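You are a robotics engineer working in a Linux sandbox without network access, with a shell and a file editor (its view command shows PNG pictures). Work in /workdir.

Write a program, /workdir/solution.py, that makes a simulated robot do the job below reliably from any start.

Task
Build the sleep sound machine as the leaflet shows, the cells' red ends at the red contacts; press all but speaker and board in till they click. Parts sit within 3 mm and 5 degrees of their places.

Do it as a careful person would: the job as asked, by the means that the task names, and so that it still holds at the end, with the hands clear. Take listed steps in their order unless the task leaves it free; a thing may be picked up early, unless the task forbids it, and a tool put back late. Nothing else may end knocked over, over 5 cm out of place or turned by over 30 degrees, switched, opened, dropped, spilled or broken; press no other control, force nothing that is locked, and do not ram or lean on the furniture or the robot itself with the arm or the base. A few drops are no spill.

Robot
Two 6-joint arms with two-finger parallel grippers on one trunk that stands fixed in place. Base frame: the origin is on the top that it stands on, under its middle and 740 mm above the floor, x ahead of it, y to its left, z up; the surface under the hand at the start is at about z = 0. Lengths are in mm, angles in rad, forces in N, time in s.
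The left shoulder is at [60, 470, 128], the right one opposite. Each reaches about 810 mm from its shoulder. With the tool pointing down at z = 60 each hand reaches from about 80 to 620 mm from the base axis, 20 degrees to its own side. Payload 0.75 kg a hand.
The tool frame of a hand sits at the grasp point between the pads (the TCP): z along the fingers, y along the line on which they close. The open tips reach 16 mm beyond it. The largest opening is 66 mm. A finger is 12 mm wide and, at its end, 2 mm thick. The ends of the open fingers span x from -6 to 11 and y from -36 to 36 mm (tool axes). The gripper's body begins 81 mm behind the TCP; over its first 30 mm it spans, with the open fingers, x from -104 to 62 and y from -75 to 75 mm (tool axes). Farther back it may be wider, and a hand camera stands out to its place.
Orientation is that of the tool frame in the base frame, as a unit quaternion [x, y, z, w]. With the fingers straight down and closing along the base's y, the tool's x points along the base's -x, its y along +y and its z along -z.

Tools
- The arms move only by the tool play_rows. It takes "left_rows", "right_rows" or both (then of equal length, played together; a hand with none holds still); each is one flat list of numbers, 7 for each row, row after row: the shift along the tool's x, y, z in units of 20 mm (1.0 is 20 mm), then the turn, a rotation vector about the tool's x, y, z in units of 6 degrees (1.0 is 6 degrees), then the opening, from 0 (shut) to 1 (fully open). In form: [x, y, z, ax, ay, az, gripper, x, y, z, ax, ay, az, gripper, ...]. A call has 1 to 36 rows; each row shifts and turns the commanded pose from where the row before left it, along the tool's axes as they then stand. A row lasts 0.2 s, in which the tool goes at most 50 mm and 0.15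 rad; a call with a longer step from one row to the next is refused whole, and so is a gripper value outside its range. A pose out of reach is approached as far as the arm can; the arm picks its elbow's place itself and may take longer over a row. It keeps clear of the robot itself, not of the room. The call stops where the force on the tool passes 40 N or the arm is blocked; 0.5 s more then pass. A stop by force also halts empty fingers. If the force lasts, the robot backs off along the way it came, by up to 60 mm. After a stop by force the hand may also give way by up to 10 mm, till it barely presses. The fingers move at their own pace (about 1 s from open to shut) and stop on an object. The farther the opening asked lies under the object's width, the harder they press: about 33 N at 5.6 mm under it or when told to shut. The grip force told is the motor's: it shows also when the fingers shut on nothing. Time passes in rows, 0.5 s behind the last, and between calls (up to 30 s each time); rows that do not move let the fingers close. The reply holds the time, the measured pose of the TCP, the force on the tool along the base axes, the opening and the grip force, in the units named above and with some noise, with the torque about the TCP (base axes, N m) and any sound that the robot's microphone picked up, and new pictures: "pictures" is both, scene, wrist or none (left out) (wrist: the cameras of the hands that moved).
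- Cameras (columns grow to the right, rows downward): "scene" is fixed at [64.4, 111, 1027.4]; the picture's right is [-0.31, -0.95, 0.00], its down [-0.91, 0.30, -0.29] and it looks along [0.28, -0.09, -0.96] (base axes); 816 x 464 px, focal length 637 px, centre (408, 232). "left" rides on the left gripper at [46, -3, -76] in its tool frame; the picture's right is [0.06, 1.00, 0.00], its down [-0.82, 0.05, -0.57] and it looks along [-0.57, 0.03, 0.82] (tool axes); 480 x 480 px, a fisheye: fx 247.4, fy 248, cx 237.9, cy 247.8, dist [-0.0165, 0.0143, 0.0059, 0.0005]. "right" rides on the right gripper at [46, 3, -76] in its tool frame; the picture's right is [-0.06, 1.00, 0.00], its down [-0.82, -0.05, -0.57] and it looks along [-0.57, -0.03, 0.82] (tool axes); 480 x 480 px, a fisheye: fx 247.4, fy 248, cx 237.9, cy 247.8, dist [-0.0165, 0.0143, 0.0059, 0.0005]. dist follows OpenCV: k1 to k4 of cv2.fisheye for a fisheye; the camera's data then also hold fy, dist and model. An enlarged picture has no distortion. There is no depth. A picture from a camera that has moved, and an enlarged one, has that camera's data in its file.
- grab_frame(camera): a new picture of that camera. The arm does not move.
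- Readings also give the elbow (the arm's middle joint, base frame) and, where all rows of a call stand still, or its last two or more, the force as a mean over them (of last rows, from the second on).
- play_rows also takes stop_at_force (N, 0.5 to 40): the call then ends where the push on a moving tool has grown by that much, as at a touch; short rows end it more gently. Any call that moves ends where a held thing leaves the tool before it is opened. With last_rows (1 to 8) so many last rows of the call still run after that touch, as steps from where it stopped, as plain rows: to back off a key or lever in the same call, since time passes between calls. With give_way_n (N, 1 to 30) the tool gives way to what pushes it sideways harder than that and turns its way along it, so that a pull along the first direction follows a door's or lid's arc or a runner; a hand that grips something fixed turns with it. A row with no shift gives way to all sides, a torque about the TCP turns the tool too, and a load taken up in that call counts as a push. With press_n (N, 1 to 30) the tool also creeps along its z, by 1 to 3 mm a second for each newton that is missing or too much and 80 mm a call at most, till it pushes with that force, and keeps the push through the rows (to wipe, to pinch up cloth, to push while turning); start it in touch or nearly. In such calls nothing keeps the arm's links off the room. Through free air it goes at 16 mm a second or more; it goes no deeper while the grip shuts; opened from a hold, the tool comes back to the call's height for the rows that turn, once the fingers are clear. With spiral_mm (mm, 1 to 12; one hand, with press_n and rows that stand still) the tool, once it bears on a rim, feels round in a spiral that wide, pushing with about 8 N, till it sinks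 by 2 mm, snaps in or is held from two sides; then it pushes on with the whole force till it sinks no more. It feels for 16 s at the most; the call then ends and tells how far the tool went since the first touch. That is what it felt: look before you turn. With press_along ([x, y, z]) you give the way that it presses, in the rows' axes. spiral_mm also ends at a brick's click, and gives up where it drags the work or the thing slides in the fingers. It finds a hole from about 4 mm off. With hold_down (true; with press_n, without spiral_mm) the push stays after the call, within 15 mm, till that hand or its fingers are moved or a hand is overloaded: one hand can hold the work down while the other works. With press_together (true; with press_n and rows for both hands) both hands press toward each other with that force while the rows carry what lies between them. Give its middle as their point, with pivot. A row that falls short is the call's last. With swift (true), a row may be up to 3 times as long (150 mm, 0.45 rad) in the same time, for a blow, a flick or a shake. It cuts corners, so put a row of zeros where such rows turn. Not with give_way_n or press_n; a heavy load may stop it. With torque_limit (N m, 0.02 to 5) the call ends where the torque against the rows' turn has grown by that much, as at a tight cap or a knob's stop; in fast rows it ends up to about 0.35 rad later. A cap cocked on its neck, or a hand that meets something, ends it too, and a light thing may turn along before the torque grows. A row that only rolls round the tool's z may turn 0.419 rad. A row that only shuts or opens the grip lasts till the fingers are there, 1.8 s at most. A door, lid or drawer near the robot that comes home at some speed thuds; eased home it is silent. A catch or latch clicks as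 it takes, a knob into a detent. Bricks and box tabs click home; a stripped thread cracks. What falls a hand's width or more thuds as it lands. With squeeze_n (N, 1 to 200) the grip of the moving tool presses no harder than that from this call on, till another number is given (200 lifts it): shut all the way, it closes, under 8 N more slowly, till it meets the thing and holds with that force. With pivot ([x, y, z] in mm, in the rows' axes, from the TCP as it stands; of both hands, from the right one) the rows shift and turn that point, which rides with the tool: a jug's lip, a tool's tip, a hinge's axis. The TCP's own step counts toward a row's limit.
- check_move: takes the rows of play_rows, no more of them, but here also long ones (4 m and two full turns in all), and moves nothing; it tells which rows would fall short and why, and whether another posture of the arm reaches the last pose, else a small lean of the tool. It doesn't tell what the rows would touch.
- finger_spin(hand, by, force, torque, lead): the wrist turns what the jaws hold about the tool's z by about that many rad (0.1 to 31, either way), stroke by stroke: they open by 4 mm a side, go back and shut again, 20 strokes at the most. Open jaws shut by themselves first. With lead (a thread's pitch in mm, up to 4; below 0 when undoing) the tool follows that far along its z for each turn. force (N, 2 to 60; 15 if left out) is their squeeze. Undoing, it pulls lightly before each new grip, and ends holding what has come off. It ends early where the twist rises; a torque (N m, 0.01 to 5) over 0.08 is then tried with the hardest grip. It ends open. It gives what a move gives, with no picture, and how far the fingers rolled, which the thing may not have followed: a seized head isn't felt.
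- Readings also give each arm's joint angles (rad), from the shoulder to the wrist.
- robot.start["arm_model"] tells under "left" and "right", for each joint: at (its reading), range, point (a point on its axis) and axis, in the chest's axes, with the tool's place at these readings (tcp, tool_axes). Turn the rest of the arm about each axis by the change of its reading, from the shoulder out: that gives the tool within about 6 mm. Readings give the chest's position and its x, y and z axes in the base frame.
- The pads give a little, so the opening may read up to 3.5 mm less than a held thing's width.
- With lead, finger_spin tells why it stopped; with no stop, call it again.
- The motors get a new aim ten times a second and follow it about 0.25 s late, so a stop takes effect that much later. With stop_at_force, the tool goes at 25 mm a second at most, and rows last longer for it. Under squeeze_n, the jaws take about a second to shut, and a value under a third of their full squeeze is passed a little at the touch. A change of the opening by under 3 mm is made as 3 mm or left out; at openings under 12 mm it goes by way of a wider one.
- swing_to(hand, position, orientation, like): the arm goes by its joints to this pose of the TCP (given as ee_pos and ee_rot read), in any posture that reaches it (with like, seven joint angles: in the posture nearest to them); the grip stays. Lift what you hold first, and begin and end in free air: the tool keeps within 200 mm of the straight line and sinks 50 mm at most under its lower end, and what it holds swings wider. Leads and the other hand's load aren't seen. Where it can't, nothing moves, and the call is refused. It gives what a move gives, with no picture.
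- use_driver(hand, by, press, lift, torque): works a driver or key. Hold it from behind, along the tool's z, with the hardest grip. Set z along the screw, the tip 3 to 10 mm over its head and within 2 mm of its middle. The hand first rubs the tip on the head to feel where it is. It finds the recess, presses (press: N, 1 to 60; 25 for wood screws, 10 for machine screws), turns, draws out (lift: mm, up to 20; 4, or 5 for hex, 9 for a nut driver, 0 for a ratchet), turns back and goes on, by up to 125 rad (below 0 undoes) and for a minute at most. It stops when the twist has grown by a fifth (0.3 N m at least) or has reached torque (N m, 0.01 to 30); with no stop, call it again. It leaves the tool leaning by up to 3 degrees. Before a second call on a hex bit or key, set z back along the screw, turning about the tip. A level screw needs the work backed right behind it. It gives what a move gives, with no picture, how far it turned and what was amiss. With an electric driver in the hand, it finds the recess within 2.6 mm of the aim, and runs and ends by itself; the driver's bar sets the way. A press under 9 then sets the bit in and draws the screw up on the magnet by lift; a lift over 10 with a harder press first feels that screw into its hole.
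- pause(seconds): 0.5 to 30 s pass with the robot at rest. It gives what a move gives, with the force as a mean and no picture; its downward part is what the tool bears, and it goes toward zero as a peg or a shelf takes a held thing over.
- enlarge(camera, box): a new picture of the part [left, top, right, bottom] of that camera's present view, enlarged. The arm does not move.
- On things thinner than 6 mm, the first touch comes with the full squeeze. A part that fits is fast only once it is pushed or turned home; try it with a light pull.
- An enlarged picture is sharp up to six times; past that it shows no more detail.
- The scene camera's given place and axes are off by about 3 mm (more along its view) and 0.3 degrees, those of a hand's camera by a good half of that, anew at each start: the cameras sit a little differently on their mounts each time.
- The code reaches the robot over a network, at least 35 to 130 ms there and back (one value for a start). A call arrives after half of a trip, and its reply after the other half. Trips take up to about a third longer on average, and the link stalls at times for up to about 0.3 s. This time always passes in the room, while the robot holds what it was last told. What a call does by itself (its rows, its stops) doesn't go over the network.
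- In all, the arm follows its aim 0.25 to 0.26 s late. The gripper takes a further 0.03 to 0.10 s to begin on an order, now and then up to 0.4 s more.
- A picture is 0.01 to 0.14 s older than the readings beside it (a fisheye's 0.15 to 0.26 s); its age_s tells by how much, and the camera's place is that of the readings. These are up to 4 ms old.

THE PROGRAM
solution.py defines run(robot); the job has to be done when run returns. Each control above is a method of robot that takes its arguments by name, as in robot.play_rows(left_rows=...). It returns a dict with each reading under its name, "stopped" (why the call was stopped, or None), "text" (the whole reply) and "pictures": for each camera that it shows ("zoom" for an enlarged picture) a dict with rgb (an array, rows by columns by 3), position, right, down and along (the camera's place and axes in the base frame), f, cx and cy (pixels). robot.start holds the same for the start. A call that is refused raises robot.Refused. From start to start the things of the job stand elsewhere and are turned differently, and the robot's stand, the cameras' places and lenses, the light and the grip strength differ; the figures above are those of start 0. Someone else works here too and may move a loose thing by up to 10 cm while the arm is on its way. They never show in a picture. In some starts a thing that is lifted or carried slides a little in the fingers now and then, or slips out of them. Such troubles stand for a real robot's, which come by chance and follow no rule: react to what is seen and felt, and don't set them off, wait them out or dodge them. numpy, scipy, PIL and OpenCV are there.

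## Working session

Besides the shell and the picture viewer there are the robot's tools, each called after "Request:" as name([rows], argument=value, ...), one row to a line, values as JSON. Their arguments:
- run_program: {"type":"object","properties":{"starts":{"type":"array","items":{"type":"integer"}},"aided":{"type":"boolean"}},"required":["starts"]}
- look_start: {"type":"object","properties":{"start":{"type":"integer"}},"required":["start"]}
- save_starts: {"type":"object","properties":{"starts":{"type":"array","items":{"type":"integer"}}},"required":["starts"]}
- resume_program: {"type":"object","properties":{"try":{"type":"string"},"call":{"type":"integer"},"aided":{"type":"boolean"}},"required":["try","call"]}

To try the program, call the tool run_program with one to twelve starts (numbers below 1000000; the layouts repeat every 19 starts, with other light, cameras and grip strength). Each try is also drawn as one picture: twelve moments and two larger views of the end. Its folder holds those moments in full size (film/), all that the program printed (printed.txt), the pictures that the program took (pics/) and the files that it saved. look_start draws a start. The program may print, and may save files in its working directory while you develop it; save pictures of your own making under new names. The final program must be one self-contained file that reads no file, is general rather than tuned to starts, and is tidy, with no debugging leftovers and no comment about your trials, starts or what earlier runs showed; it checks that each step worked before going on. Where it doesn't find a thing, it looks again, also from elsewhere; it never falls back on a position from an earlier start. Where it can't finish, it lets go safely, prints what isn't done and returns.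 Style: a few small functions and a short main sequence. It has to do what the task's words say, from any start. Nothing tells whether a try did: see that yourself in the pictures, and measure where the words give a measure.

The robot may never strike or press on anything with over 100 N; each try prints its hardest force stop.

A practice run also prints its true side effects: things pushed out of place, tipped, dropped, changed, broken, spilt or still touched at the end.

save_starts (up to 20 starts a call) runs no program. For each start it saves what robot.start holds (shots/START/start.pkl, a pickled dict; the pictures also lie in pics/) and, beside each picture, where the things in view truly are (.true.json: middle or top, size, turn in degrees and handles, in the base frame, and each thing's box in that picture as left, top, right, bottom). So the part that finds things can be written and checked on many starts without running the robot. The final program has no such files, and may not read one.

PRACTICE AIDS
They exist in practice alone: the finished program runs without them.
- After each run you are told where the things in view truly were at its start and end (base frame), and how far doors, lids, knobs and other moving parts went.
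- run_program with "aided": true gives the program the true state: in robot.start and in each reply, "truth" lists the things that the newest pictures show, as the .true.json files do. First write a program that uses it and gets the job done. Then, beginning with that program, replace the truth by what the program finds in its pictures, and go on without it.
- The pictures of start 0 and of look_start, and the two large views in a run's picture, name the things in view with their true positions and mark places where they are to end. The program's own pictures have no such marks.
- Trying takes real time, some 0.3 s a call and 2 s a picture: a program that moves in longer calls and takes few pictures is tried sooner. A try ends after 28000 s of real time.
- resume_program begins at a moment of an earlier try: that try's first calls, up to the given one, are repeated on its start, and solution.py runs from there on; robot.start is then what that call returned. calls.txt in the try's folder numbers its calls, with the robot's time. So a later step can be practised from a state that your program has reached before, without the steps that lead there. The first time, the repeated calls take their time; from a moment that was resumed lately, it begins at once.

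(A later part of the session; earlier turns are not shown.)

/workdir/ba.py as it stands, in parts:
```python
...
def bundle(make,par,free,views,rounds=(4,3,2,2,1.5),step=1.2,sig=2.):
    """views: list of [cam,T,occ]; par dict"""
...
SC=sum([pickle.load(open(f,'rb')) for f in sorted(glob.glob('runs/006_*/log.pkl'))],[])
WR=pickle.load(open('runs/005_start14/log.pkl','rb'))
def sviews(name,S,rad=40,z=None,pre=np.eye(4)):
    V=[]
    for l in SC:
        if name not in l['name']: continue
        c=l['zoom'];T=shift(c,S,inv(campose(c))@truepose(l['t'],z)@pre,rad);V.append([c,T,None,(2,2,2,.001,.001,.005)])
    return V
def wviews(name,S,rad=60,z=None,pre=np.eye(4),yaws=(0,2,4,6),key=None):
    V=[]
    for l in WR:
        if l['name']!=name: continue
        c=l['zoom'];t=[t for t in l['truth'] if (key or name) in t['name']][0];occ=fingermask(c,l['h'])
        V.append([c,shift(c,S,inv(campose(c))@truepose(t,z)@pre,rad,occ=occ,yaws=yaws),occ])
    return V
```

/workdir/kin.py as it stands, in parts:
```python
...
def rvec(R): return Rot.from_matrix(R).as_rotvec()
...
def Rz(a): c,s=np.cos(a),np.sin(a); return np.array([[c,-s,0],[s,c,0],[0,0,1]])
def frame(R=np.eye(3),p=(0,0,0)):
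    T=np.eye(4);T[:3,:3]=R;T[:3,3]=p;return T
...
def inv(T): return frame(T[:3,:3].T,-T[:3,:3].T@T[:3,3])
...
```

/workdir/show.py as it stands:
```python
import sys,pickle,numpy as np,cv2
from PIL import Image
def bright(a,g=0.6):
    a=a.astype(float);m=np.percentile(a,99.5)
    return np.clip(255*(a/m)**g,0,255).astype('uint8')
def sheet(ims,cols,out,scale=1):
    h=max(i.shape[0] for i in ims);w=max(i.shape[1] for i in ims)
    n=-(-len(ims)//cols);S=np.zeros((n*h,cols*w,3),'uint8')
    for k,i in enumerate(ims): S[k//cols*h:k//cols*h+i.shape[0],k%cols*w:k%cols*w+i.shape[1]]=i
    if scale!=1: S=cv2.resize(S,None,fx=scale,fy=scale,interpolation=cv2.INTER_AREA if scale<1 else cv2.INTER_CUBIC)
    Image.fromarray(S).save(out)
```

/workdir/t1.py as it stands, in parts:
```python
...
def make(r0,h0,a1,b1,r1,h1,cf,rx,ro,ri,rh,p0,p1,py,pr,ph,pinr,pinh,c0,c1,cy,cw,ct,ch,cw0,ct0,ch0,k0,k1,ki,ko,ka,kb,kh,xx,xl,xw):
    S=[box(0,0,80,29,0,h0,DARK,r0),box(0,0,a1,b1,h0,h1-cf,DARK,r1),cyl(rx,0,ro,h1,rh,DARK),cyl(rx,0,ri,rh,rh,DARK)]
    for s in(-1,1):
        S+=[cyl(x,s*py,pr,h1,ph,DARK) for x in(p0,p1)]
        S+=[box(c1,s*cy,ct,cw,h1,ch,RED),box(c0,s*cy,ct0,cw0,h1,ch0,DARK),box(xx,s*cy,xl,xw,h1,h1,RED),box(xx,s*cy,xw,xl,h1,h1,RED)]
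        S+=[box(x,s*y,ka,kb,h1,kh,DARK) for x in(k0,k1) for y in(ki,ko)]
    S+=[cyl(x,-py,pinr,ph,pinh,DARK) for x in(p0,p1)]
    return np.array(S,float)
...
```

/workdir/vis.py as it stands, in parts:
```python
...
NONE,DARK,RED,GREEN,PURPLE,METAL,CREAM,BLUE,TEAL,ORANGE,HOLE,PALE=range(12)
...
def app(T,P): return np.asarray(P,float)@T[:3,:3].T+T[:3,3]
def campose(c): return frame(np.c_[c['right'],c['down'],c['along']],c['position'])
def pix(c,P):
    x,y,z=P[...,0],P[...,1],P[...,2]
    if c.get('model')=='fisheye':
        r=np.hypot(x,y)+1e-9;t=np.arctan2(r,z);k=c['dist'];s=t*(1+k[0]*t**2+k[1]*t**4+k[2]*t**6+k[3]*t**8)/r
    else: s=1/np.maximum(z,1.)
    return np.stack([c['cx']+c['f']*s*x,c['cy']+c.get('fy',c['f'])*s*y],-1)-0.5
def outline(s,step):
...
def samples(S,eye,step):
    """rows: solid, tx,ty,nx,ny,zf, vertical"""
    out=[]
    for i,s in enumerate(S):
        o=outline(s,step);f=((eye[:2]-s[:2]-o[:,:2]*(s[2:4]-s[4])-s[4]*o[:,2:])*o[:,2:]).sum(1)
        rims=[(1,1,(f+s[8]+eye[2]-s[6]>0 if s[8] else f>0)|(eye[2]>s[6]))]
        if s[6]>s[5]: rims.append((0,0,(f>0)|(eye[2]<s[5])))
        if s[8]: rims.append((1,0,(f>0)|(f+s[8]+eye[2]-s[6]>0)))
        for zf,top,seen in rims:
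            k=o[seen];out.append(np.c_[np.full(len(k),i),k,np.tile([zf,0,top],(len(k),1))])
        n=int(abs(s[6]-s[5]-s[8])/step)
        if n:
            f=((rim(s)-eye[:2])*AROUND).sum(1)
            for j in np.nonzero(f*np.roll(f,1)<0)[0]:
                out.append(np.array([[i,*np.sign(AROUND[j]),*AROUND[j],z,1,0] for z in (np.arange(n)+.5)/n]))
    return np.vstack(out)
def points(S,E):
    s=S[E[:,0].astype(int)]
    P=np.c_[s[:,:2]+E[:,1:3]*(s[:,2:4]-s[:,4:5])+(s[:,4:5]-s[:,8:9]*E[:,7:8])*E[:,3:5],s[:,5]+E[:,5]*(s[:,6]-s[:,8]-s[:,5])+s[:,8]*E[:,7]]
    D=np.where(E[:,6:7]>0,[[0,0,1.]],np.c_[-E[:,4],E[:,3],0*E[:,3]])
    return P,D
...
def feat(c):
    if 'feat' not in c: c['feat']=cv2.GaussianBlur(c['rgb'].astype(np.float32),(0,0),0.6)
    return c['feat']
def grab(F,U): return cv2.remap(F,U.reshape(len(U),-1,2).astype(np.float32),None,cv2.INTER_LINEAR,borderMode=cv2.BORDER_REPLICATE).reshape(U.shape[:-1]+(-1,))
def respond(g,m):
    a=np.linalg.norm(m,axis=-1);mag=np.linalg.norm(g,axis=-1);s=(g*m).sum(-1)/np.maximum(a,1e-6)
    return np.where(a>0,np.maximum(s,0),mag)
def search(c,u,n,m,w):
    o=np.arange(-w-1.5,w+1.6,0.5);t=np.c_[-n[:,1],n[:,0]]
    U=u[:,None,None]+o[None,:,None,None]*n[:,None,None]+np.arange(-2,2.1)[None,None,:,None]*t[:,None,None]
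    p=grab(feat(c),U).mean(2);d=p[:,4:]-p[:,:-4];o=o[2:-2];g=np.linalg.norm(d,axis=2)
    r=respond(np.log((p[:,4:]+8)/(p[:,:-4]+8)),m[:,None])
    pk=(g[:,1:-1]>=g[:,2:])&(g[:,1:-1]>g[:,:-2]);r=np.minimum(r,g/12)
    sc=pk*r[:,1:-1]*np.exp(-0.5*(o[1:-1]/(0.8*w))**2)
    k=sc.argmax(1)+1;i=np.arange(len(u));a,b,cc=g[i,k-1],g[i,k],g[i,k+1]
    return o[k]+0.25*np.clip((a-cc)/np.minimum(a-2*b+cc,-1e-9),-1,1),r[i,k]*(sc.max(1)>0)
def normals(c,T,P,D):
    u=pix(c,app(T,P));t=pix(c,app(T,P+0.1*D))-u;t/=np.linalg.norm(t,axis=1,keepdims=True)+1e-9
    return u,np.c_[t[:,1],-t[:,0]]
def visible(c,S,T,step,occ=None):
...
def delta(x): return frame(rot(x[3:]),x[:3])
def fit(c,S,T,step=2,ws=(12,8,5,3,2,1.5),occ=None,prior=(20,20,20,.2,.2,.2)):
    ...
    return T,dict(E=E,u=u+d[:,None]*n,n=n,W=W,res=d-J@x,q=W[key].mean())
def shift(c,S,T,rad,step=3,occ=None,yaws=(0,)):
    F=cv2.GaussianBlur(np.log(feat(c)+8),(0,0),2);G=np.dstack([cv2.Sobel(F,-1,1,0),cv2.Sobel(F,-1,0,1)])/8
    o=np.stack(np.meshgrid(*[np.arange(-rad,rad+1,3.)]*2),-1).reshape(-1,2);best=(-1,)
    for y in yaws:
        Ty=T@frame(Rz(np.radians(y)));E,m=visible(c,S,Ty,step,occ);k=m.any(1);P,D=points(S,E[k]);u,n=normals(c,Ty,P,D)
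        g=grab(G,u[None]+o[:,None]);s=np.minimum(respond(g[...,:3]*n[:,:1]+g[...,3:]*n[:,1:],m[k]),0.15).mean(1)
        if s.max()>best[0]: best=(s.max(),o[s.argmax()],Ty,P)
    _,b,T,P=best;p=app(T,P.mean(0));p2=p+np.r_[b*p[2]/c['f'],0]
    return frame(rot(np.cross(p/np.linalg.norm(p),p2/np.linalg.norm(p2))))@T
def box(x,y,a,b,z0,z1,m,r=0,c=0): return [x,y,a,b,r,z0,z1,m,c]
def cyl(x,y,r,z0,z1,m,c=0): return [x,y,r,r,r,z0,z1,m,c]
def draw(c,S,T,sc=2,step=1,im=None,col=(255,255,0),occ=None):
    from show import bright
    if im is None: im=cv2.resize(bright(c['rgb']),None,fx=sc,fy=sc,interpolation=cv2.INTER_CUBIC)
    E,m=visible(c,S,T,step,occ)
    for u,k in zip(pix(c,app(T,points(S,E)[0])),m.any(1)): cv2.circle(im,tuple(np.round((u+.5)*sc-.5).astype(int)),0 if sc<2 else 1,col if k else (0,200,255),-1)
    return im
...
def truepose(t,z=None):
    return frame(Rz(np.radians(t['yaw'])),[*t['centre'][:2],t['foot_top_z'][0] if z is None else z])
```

View /tmp/a.png

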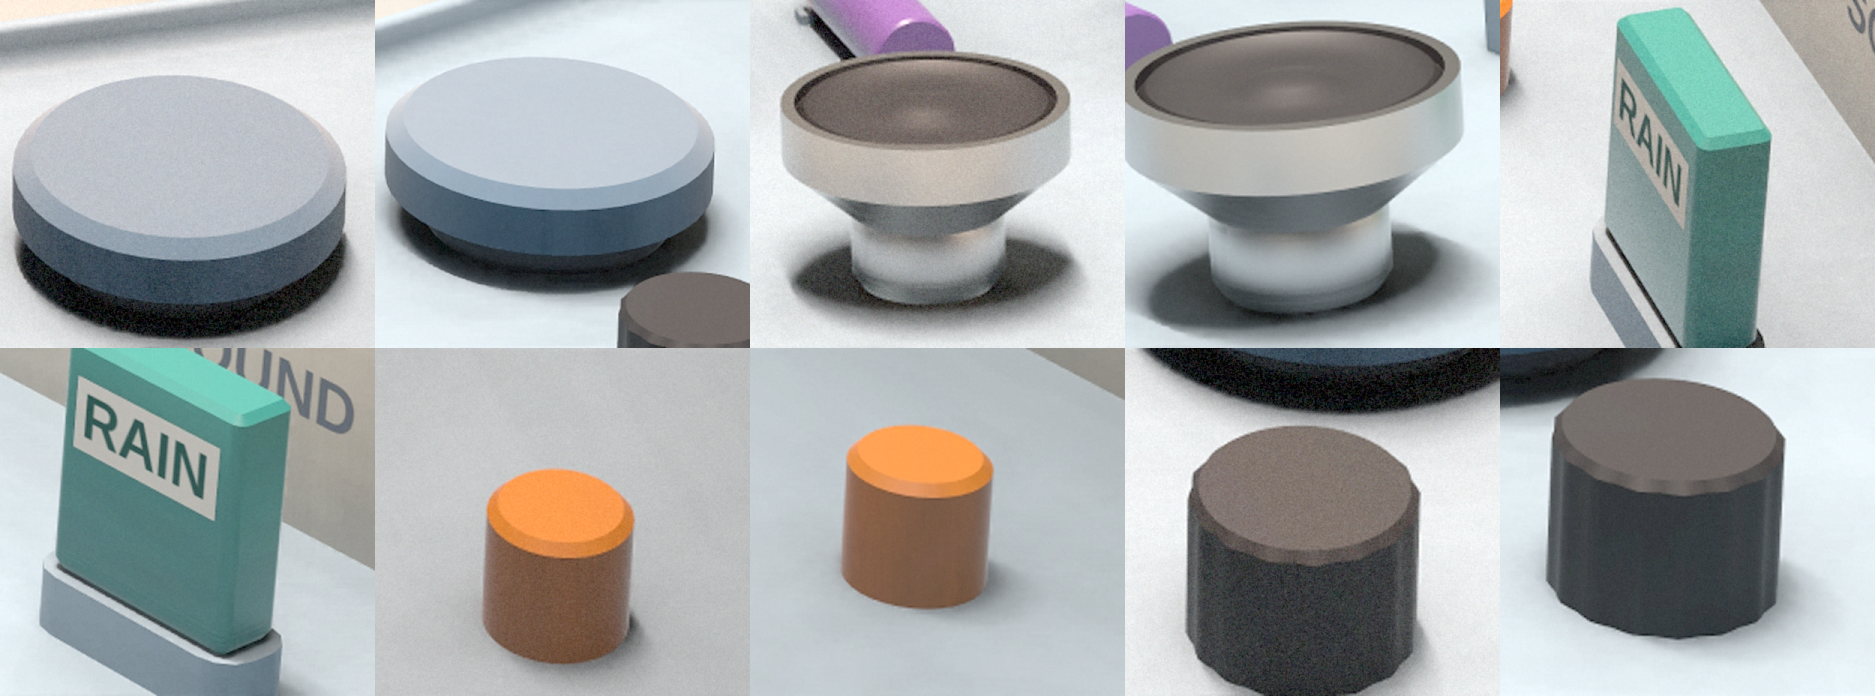

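View /tmp/b.png

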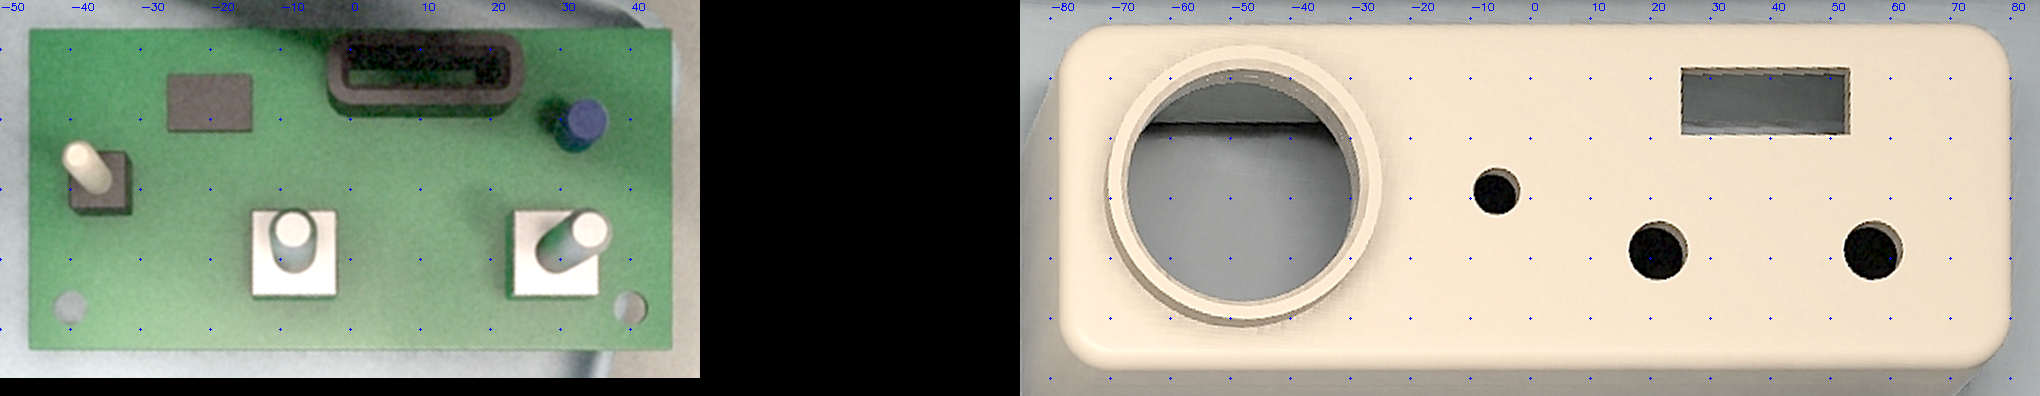

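```bash
cd /workdir; cat > t2.py <<'E'
from ba import *
A=lambda *s:np.array(s,float)
def board(t,hx,hy,hr,sx,sa,sh,sr,st,p0,p1,py,pa,ph,pr,pt,kx,ky,ka,kb,kr,kh,ix,iy,ia,ib,ih,cx,cy,cr,ch,ja,jb):
    return A(box(0,0,46,23,0,t,GREEN),*[cyl(s*hx,hy,hr,t,t,METAL) for s in(-1,1)],box(sx,0,sa,sa,t,sh,DARK),cyl(sx,0,sr,sh,st,METAL,.6),
      *[box(x,py,pa,pa,t,ph,METAL) for x in(p0,p1)],*[cyl(x,py,pr,ph,pt,METAL,.6) for x in(p0,p1)],box(kx,ky,ka,kb,t,kh,DARK,kr),box(kx,ky,ja,jb,kh,kh,DARK),box(ix,iy,ia,ib,t,ih,DARK),cyl(cx,cy,cr,t,ch,DARK))
pb=dict(t=1.6,hx=40,hy=-17,hr=2.5,sx=-35,sa=4,sh=7,sr=2,st=26,p0=-8,p1=28,py=-10,pa=6,ph=8,pr=3,pt=28,kx=10,ky=15,ka=14,kb=5,kr=4,kh=9,ix=-20,iy=12,ia=6,ib=4,ih=3,cx=32,cy=8,cr=2.8,ch=9,ja=11,jb=2)
def cover(r,h,cf,ro,ri,rh,bx,br,p0,p1,py,pr,kx,ky,ka,kb):
    return A(box(0,0,80,29,0,h,CREAM,r,cf),cyl(-50,0,ro,h,rh,CREAM),cyl(-50,0,ri,rh,rh,CREAM),cyl(bx,0,br,h,h,HOLE),*[cyl(x,py,pr,h,h,HOLE) for x in(p0,p1)],box(kx,ky,ka,kb,h,h,HOLE))
pc=dict(r=9,h=37,cf=1.5,ro=22.5,ri=20,rh=41,bx=-7,br=3.8,p0=20,p1=56,py=-10,pr=4.8,kx=38,ky=15,ka=14,kb=5.5)
ims=[]
def go(name,make,par,V,rounds=(8,6,5,4,3,3,2,2,2),show=(0,),fixed=()):
    print(name);par=bundle(make,par,[k for k in par if k not in fixed],V,rounds,step=1 if name in('board','cover') else .5);S=make(**par)
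    for i in show:
        im=draw(V[i][0],S,V[i][1],1,occ=V[i][2]);ims.append(im[:464,max(0,im.shape[1]//2-300):][:,:600])
    return par
S=board(**pb);V=[]
for l in SC:
    if 'board' in l['name']:
        c=l['zoom'];t=l['t'];best=None
        for a in range(0,360,30):
            T=truepose(t,0)@frame(rot(np.radians(t['tilt'])*np.array([np.cos(np.radians(a)),np.sin(np.radians(a)),0])),[0,0,t['centre'][2]])@frame(p=[0,0,-14])
            T,f=fit(c,S,shift(c,S,inv(campose(c))@T,30),ws=(16,10,6,4,3,2),prior=(5,5,5,.05,.05,.05))
            if best is None or f['q']>best[0]: best=(f['q'],T)
        print(best[0]);V.append([c,best[1],None])
L=pickle.load(open('runs/003_start15/log.pkl','rb'))
for i in(5,6,7):
    c=L[i]['zoom'];T=shift(c,S,inv(campose(c))@frame(Rz(np.radians(-70)),[344,248,8]),60,yaws=(-4,0,4));T,f=fit(c,S,T,ws=(20,12,8,5,3,2));print(f['q']);V.append([c,T,None])
go('board',board,pb,V,show=(1,3,5))
S=cover(**pc);V=sviews('cover',S);go('cover',cover,pc,V,show=(1,2,3))
f=lambda r,z0,z1,c:A(cyl(0,0,r,z0,z1,BLUE,c));p=dict(r=23.5,z0=6,z1=15,c=2);go('grille',f,p,sviews('grille',f(**p),90),(14,10,8,5,3,2),fixed=('z1',),show=(1,))
f=lambda r,z0,z1,ri,m,mh:A(cyl(0,0,m,0.8,mh,METAL),cyl(0,0,r,z0,z1,METAL),cyl(0,0,ri,z1,z1,DARK));p=dict(r=22.5,z0=21,z1=30,ri=20.5,m=12,mh=12);go('speaker',f,p,sviews('small sp',f(**p),90),(14,10,8,5,3,2),fixed=('z1',),show=(1,))
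f=lambda r,z1,c:A(cyl(0,0,r,0,z1,ORANGE,c));p=dict(r=7,z1=13,c=1);go('button',f,p,sviews('button',f(**p),90),(14,10,8,5,3,2),show=())
f=lambda r,z1,c:A(cyl(0,0,r,0,z1,DARK,c));p=dict(r=10.8,z1=16,c=1);go('knob',f,p,sviews('knob',f(**p),90),(14,10,8,5,3,2),show=())
f=lambda a,b,z0,r,c:A(box(0,0,a,b,z0,37,TEAL,r,c));p=dict(a=13,b=4.5,z0=7,r=2,c=1);go('cart',f,p,sviews('cartr',f(**p),90),(14,10,8,5,3,2),show=(1,))
sheet(ims,3,'/tmp/a.png')
E
python3 t2.py
```

```text
0.41293534557889194
0.2576471011828149
0.3568317942337853
0.358281891881228
0.25240924823770483
0.39162180183795
0.20373346842456308
board
rms 0.21784794734671678 w 0.43274234531210864
t=-0.11(0.28), hx=40.09(0.04), hy=-17.02(0.03), hr=2.38(0.03), sx=-35.02(0.01), sa=3.88(0.01), sh=6.85(0.28), sr=2.01(0.01), st=22.22(0.28), p0=-7.96(0.01), p1=28.13(0.01), py=-10.00(0.01), pa=5.90(0.01), ph=6.85(0.28), pr=3.01(0.00), pt=26.38(0.28), kx=10.07(0.01), ky=15.11(0.01), ka=13.43(0.01), kb=4.94(0.01), kr=3.65(0.03), kh=7.94(0.28), ix=-19.99(0.01), iy=12.08(0.01), ia=6.02(0.01), ib=4.02(0.01), ih=1.34(0.28), cx=32.11(0.02), cy=8.10(0.02), cr=2.96(0.01), ch=8.27(0.28), ja=11.57(0.02), jb=3.07(0.01)
cover
rms 0.21840801237043886 w 0.2773798565594719
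r=9.01(0.05), h=35.73(0.04), cf=0.01(0.01), ro=21.33(0.01), ri=19.39(0.01), rh=40.60(0.04), bx=-6.38(0.05), br=3.09(0.04), p0=19.40(0.05), p1=54.64(0.04), py=-7.93(0.03), pr=4.77(0.02), kx=37.77(0.03), ky=16.77(0.02), ka=14.25(0.03), kb=5.56(0.01)
grille
rms 0.24322752669420689 w 0.2108606766200186
r=23.33(0.01), z0=6.27(0.01), c=2.91(0.01)
speaker
rms 0.20052014200835075 w 0.5826718323218631
r=22.46(0.01), z0=20.95(0.00), ri=20.40(0.01), m=12.02(0.01), mh=12.00(0.01)
button
rms 0.1882299788991353 w 0.48529852047957667
r=6.97(0.00), z1=12.94(0.01), c=1.01(0.00)
knob
rms 0.29362210732561717 w 0.33304111992655344
r=10.87(0.00), z1=15.83(0.01), c=0.92(0.00)
cart
rms 0.24199559269844592 w 0.21257761558399244
a=13.08(0.01), b=4.69(0.00), z0=7.98(0.05), r=1.70(0.02), c=1.00(0.00)
```

View /tmp/a.png

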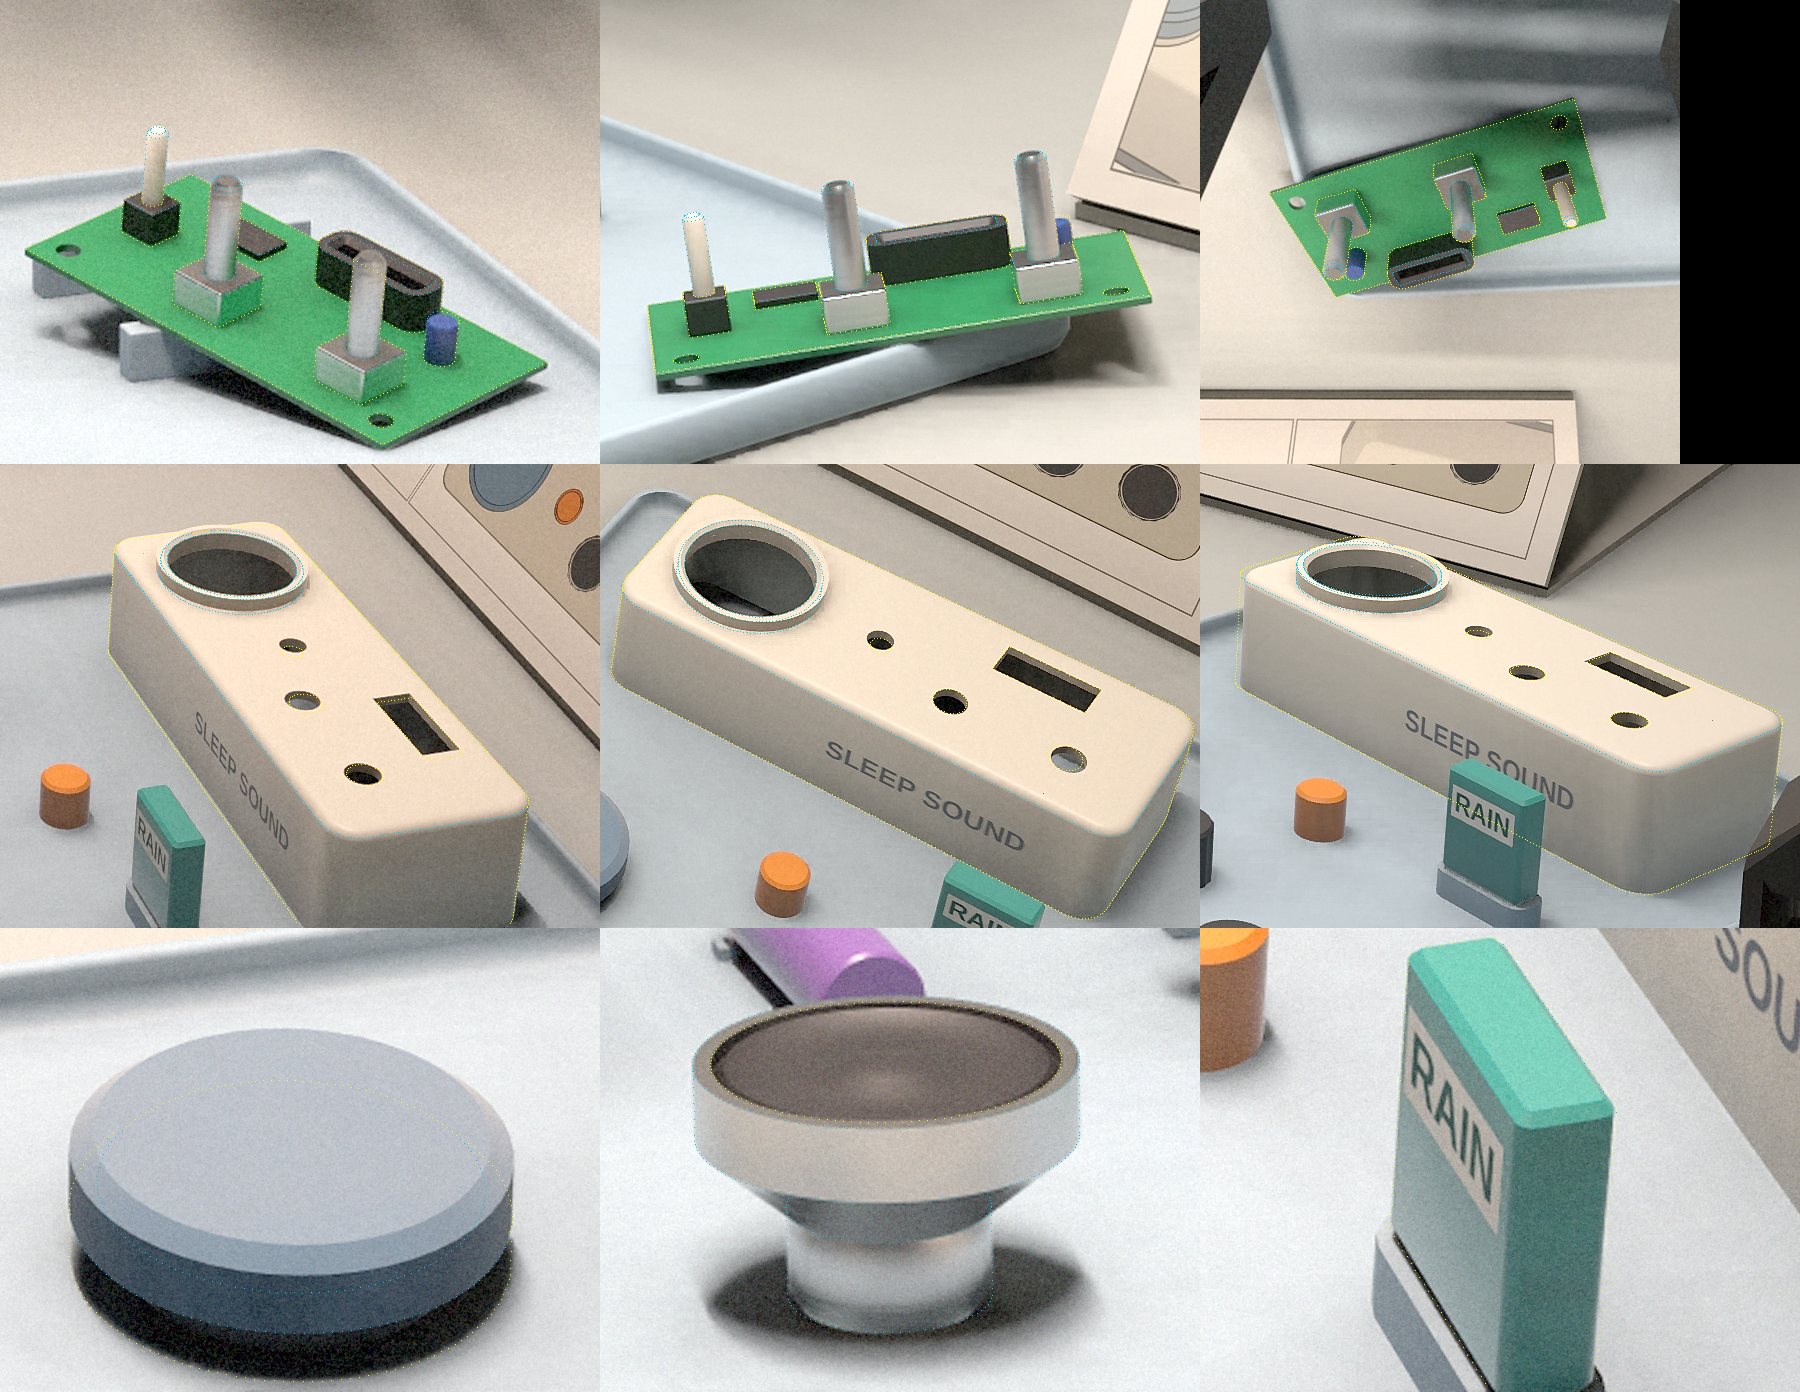

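```bash
cd /workdir
python3 - <<'E'
s=open('vis.py').read()
a=s.index('def respond');b=s.index('def normals')
s=s[:a]+'''def respond(g,m):
    a=np.linalg.norm(m,axis=-1);mag=np.linalg.norm(g,axis=-1);s=(g*m).sum(-1)/np.maximum(a,1e-6)
    return np.where(a>0,np.maximum(s,0),mag)
def peaks(c,u,n,m,w):
    o=np.arange(-w-1.5,w+1.6,0.5);t=np.c_[-n[:,1],n[:,0]]
    U=u[:,None,None]+o[None,:,None,None]*n[:,None,None]+np.arange(-3,3.1,1.5)[None,None,:,None]*t[:,None,None]
    p=grab(feat(c),U).mean(2);g=np.linalg.norm(p[:,4:]-p[:,:-4],axis=2);o=o[3:-3]
    lg=np.log((p[:,4:]+8)/(p[:,:-4]+8))[:,1:-1];a,b,cc=g[:,:-2],g[:,1:-1],g[:,2:]
    agree=respond(lg,m[:,None])/(np.linalg.norm(lg,axis=2)+1e-9);r=b*np.minimum(1,agree*2.5)
    r=((b>=cc)&(b>a))*r*r/(r*r+(4*c['noise'])**2)*(1+.5*np.minimum(r/(30*c['noise']),1))
    d=o+0.25*np.clip((a-cc)/np.minimum(a-2*b+cc,-1e-9),-1,1);k=np.argsort(-r,axis=1)[:,:6]
    return np.take_along_axis(d,k,1),np.take_along_axis(r,k,1)
def search(c,u,n,m,w):
    d,r=peaks(c,u,n,m,w);k=(r*np.exp(-.5*(d/(.6*w))**2)).argmax(1);i=np.arange(len(u));return d[i,k],r[i,k]*.3
'''+s[b:]
s=s.replace("    if 'feat' not in c: c['feat']=cv2.GaussianBlur(c['rgb'].astype(np.float32),(0,0),0.6)","""    if 'noise' not in c:
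        F=c['feat']=cv2.GaussianBlur(c['rgb'].astype(np.float32),(0,0),0.6);B=cv2.blur(F,(1,7))
        c['noise']=max(.5,np.median(np.linalg.norm(B[:,2:]-B[:,:-2],axis=2)))""")
s=s.replace("        for zf,top,seen in rims:","        if s[9]: rims=[(1,1,(f+s[8]+eye[2]-s[6]>0)^(eye[2]>s[6])),rims[1],(1,0,(f>0)^(f+s[8]+eye[2]-s[6]>0))]\n        for zf,top,seen in rims:")
s=s.replace("m,r=0,c=0): return [x,y,a,b,r,z0,z1,m,c]","m,r=0,c=0,soft=0): return [x,y,a,b,r,z0,z1,m,c,soft]").replace("m,c=0): return [x,y,r,r,r,z0,z1,m,c]","m,c=0,soft=0): return [x,y,r,r,r,z0,z1,m,c,soft]")
a=s.index('def fit');b=s.index('def shift')
s=s[:a]+'''RNG=np.random.default_rng(0)
def solve(J,d,r,K,x0,X,sigmas,gain):
    grid=np.arange(-60,61)*max(np.abs(d).max()+3,6)/60;i=np.arange(len(J));JJ=(J[:,:,None]*J[:,None]).reshape(len(J),-1)
    for s in sigmas:
        like=r[:,None]*np.exp(-.5*((grid[None,:,None]-d[:,None])/s)**2);Wt=like.max(2);Dt=np.take_along_axis(d,like.argmax(2),1)
        for _ in range(3):
            k=np.clip(np.round(X@J.T/(grid[1]-grid[0])).astype(int)+60,0,120);W=Wt[i,k]*gain/s**2
            X=np.linalg.solve((W@JJ).reshape(-1,6,6)+K,((W*Dt[i,k])@J-K@x0)[...,None])[...,0]
        hit=(r*np.exp(-.5*(((X@J.T)[...,None]-d)/s)**2)).max(2)
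        keep=np.argsort(-(gain*hit.sum(1)-.5*(((X+x0)@K)*(X+x0)).sum(1)))[:max(1,len(X)//2)];X=X[keep]
    return X[0],hit[keep[0]],(W[keep[0]]@JJ).reshape(6,6)
def fit(c,S,T,prior,step=2,occ=None,starts=120):
    K=np.diag(1/np.square(prior)) if np.ndim(prior)==1 else np.linalg.inv(prior);T0=T
    for rnd in range(3):
        E,m=visible(c,S,T,step,occ);P,D=points(S,E);u,n=normals(c,T,P,D)
        J=np.stack([((pix(c,app(T@delta(e*1e-4),P))-u)*n).sum(1)/1e-4 for e in np.eye(6)],1)
        Dl=inv(T0)@T;x0=np.r_[Dl[:3,3],rvec(Dl[:3,:3])];X=np.zeros((1,6));w=4
        if rnd==0:
            X=RNG.multivariate_normal(np.zeros(6),np.linalg.inv(K),starts);X[0]=0;w=int(np.clip(2.5*np.percentile((X@J.T).std(0),80),5,30))
        d,r=peaks(c,u,n,m,w)
        x,hit,H=solve(J,d,r,K,x0,X,(w/5+1,w/12+1,1.2,.8) if rnd==0 else (1.5,.8) if rnd==1 else (.8,.6),.5)
        T=T@delta(x)
    return T,dict(E=E,hit=hit,q=hit.mean(),H=H,n=len(hit))
'''+s[b:]
open('vis.py','w').write(s)
E
cat > t2.py <<'E'
from ba import *
import time
A=lambda *s:np.array(s,float)
def cover(r,h,cf,ro,ri,rh,bx,br,p0,p1,py,pr,kx,ky,ka,kb,rc):
    return A(box(0,0,80,29,0,h,METAL,r,cf,1),cyl(-50,0,ro,h,rh,METAL),cyl(-50,0,ri,rh,rh,METAL),cyl(-50,0,rc,rh-1.5,rh-1.5,METAL),cyl(bx,0,br,h,h,HOLE),*[cyl(x,py,pr,h,h,HOLE) for x in(p0,p1)],box(kx,ky,ka,kb,h,h,HOLE))
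pc=dict(r=9,h=37,cf=1.2,ro=22.5,ri=20.5,rh=41,bx=-7,br=3.8,p0=20,p1=56,py=-10,pr=4.8,kx=38,ky=15,ka=14.2,kb=5.5,rc=19)
ims=[]
def go(name,make,par,V,rounds=(4,3,3,2,2,2),show=(0,),fixed=(),prior=(3,3,3,.005,.005,.01),step=1):
    for v in V: t=time.time();v[1],f=fit(v[0],make(**par),v[1],prior if len(v)>3 else (4,4,4,.05,.05,.04),step=step*1.5,occ=v[2]);print('%.2f %d %.2fs'%(f['q'],f['n'],time.time()-t),end='; ')
    print(name);par=bundle(make,par,[k for k in par if k not in fixed],V,rounds,step=step);S=make(**par)
    for i in show:
        im=draw(V[i][0],S,V[i][1],1,occ=V[i][2]);ims.append(im[:464,max(0,im.shape[1]//2-300):][:,:600])
    return par
S=cover(**pc);V=sviews('cover',S,9);W=wviews('cover',S,yaws=(-4,-2,0,2,4));go('cover',cover,pc,V+W,show=(3,4,6,7,8))
for c,T,occ in W:
    e=campose(c)@T@inv(frame(Rz(np.radians(-97))));print((campose(c)@T)[:3,3],np.degrees(rvec(e[:3,:3])))
f=lambda r,z0,z1,c:A(cyl(0,0,r,z0,z1,METAL,c));p=dict(r=23.5,z0=6,z1=15,c=2);go('grille',f,p,sviews('grille',f(**p),30),fixed=('z1',),show=(1,))
sheet(ims,3,'/tmp/a.png')
E
python3 t2.py
```

```text
0.85 680 0.19s; 0.89 622 0.19s; 1.00 681 0.21s; 0.91 646 0.20s; 0.92 528 0.13s; 1.04 523 0.16s; 0.89 616 0.20s; 1.02 620 0.17s; 0.65 671 0.22s; cover
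rms 0.20147778373887365 w 0.6134020982267859
r=8.96(0.03), h=37.60(0.02), cf=2.08(0.02), ro=22.83(0.01), ri=20.64(0.01), rh=41.65(0.02), bx=-6.96(0.02), br=3.75(0.02), p0=20.14(0.02), p1=56.21(0.02), py=-10.10(0.02), pr=4.77(0.01), kx=38.18(0.02), ky=14.98(0.01), ka=14.09(0.02), kb=5.59(0.01), rc=20.82(0.04)
[ 383.52 -241.15    0.61] [-3.44  0.99 -1.04]
[ 385.63 -231.62    8.36] [-0.27 -1.58 -0.48]
[ 379.01 -239.28   -1.26] [-2.22  0.21 -0.35]
[ 383.68 -239.36    1.54] [-2.77 -0.36 -0.92]
[ 387.08 -234.91    7.46] [-1.76 -2.21 -0.79]Traceback (most recent call last):
  File "/workdir/t2.py", line 17, in <module>
    f=lambda r,z0,z1,c:A(cyl(0,0,r,z0,z1,METAL,c));p=dict(r=23.5,z0=6,z1=15,c=2);go('grille',f,p,sviews('grille',f(**p),30),fixed=('z1',),show=(1,))
                                                                                                 ~~~~~~^^^^^^^^^^^^^^^^^^^^
  File "/workdir/ba.py", line 40, in sviews
    c=l['zoom'];T=shift(c,S,inv(campose(c))@truepose(l['t'],z)@pre,rad);V.append([c,T,None,(2,2,2,.001,.001,.005)])
                  ~~~~~^^^^^^^^^^^^^^^^^^^^^^^^^^^^^^^^^^^^^^^^^^^^^^^^
  File "/workdir/vis.py", line 114, in shift
    g=grab(G,u[None]+o[:,None]);s=np.minimum(respond(g[...,:3]*n[:,:1]+g[...,3:]*n[:,1:],m[k]),0.15).mean(1)
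  File "/workdir/vis.py", line 58, in grab
    def grab(F,U): return cv2.remap(F,U.reshape(len(U),-1,2).astype(np.float32),None,cv2.INTER_LINEAR,borderMode=cv2.BORDER_REPLICATE).reshape(U.shape[:-1]+(-1,))
                          ~~~~~~~~~^^^^^^^^^^^^^^^^^^^^^^^^^^^^^^^^^^^^^^^^^^^^^^^^^^^^^^^^^^^^^^^^^^^^^^^^^^^^^^^^^^^^^^^^^^^^^^^^^^^
cv2.error: OpenCV(4.12.0) /io/opencv/modules/imgproc/src/imgwarp.cpp:1703: error: (-215:Assertion failed) !_map1.empty() in function 'remap'
```

View /tmp/a.png

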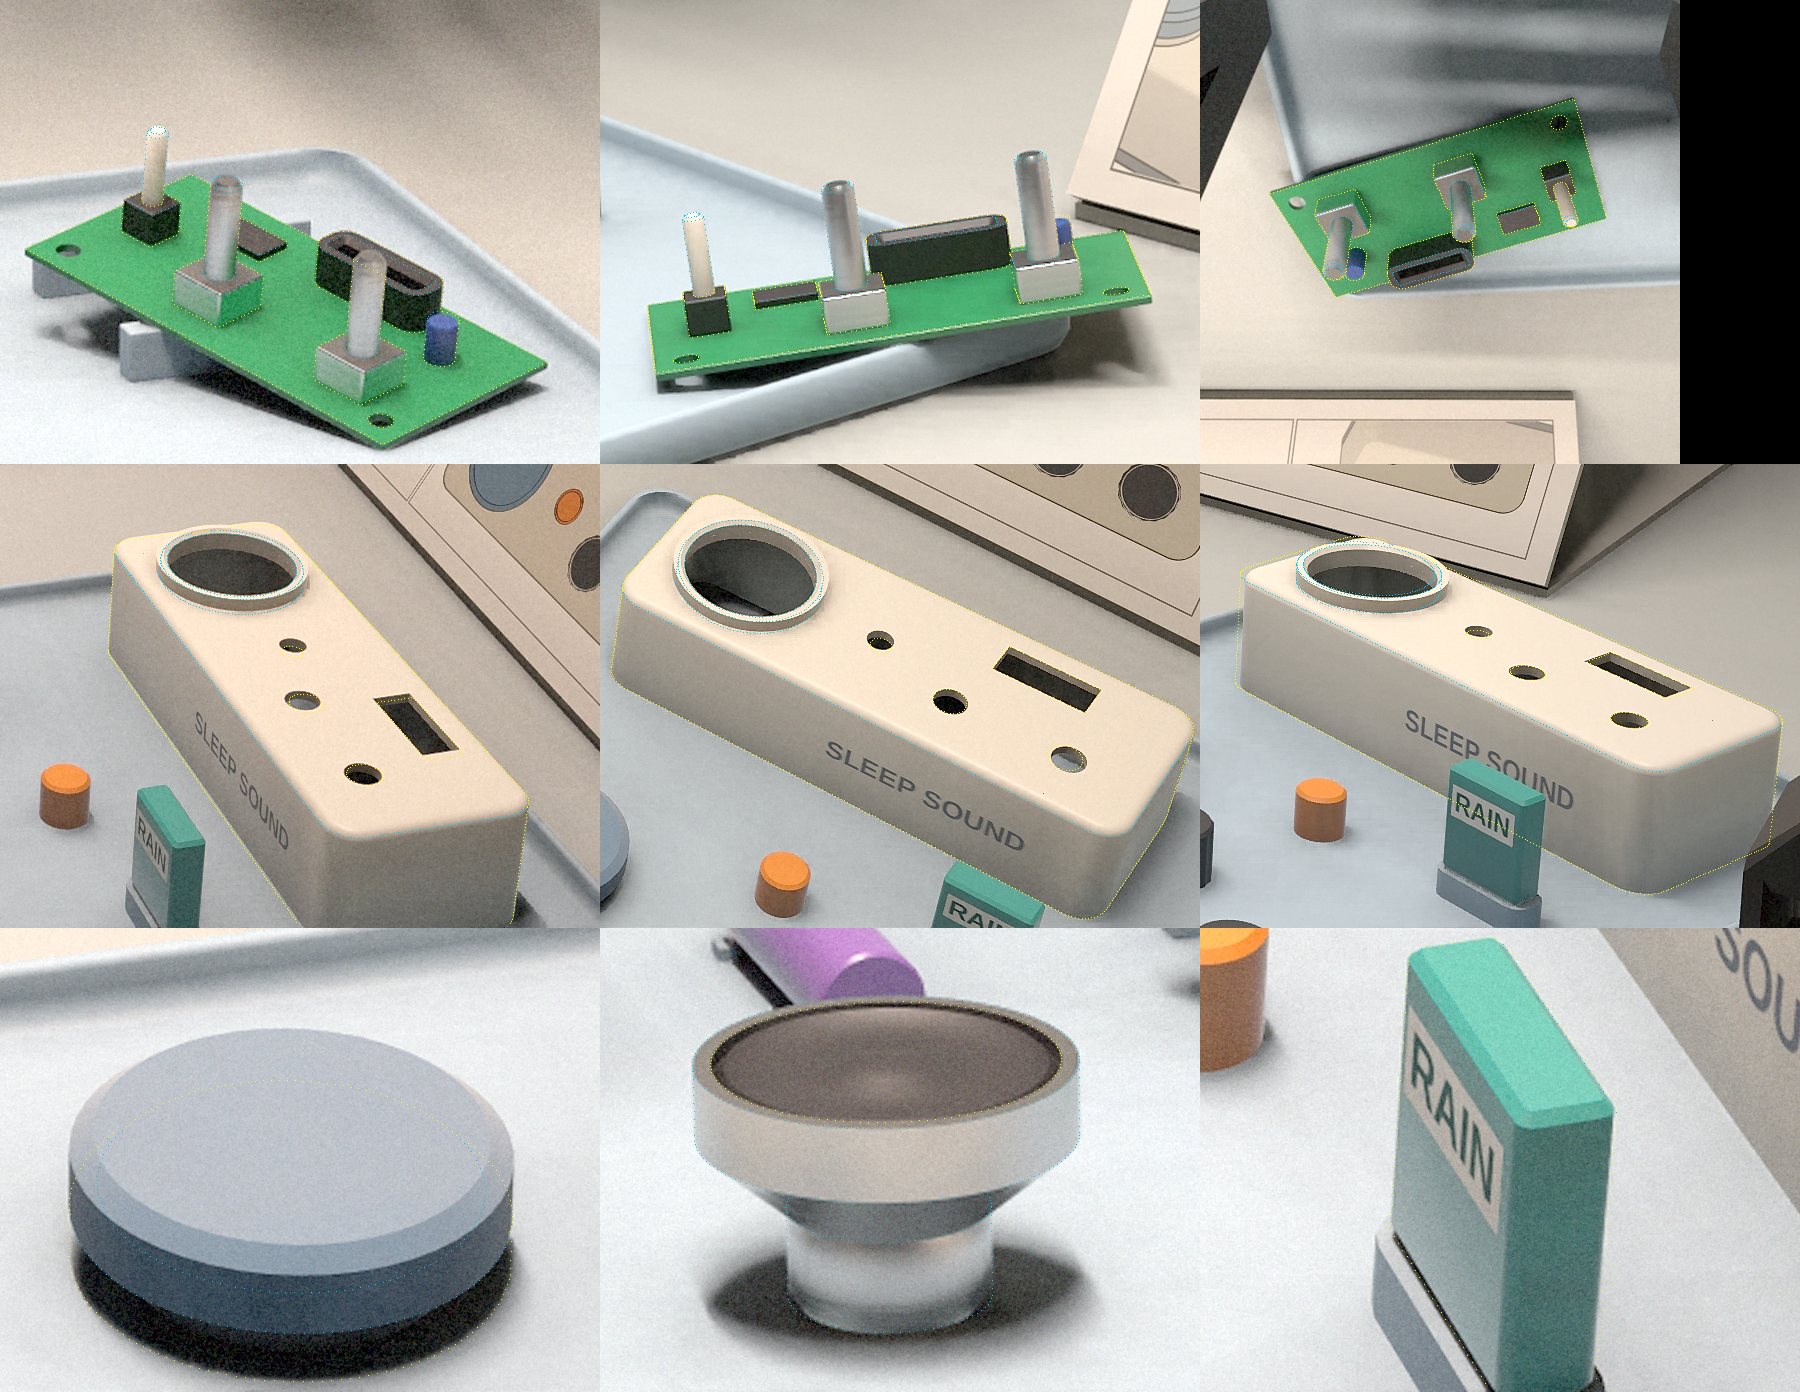

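```bash
cd /workdir; sed -i 's/k=m.any(1);P,D=points(S,E\[k\])/k=m.any(1)|(m.any(1).mean()<.3);P,D=points(S,E[k])/' vis.py
python3 - <<'E'
s=open('t2.py').read()
s=s.replace("kb,rc):","kb,a,b):").replace("box(0,0,80,29,","box(0,0,a,b,").replace("cyl(-50,0,rc,rh-1.5,rh-1.5,METAL),","").replace("rc=19","a=80,b=29").replace("show=(3,4,6,7,8)","show=(3,),fixed=('p0','p1','bx','kx','py','ky')").replace("cf=1.2","cf=2").replace("h=37,","h=37.4,")
s=s.replace("sviews('grille',f(**p),30),","sviews('grille',f(**p),3),").replace("sheet(ims,3,'/tmp/a.png')","sheet(ims,3,'/tmp/a.png',.7)")
open('t2.py','w').write(s)
E
python3 t2.py | grep -v '^\['; python3 -c "
from ba import *
ims=[]
for l in WR[:4:2]:
    im=cv2.resize(bright(l['full']['rgb'],.45)[150:480],None,fx=2,fy=2,interpolation=cv2.INTER_CUBIC);print(l['r']['left_gripper_width'])
    for x in range(0,480,20):
        cv2.putText(im,str(x),(2*x,10),0,.35,(0,0,255))
        for y in range(160,480,20): cv2.circle(im,(2*x,2*(y-150)),1,(255,0,0),-1);cv2.putText(im,str(y),(0,2*(y-150)),0,.35,(255,0,0))
    ims.append(im)
sheet(ims,2,'/tmp/b.png')"
```

```text
0.94 680 0.16s; 1.04 623 0.14s; 1.07 680 0.21s; 1.01 649 0.19s; 0.91 527 0.12s; 1.11 524 0.16s; 1.00 620 0.19s; 1.03 630 0.18s; 0.71 670 0.22s; cover
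rms 0.18880880176582107 w 0.6616938003315382
r=8.22(0.04), h=37.86(0.02), cf=1.74(0.02), ro=22.77(0.01), ri=20.58(0.01), rh=41.89(0.02), br=3.73(0.02), pr=4.76(0.01), ka=14.05(0.01), kb=5.58(0.01), a=79.69(0.01), b=28.63(0.01)
0.18 245 0.06s; 0.68 227 0.06s; 0.58 257 0.06s; 0.82 222 0.05s; grille
rms 0.2437969958793789 w 0.376432598615006
r=23.47(0.01), z0=5.69(0.01), c=2.28(0.00)
66.1
20.0
```

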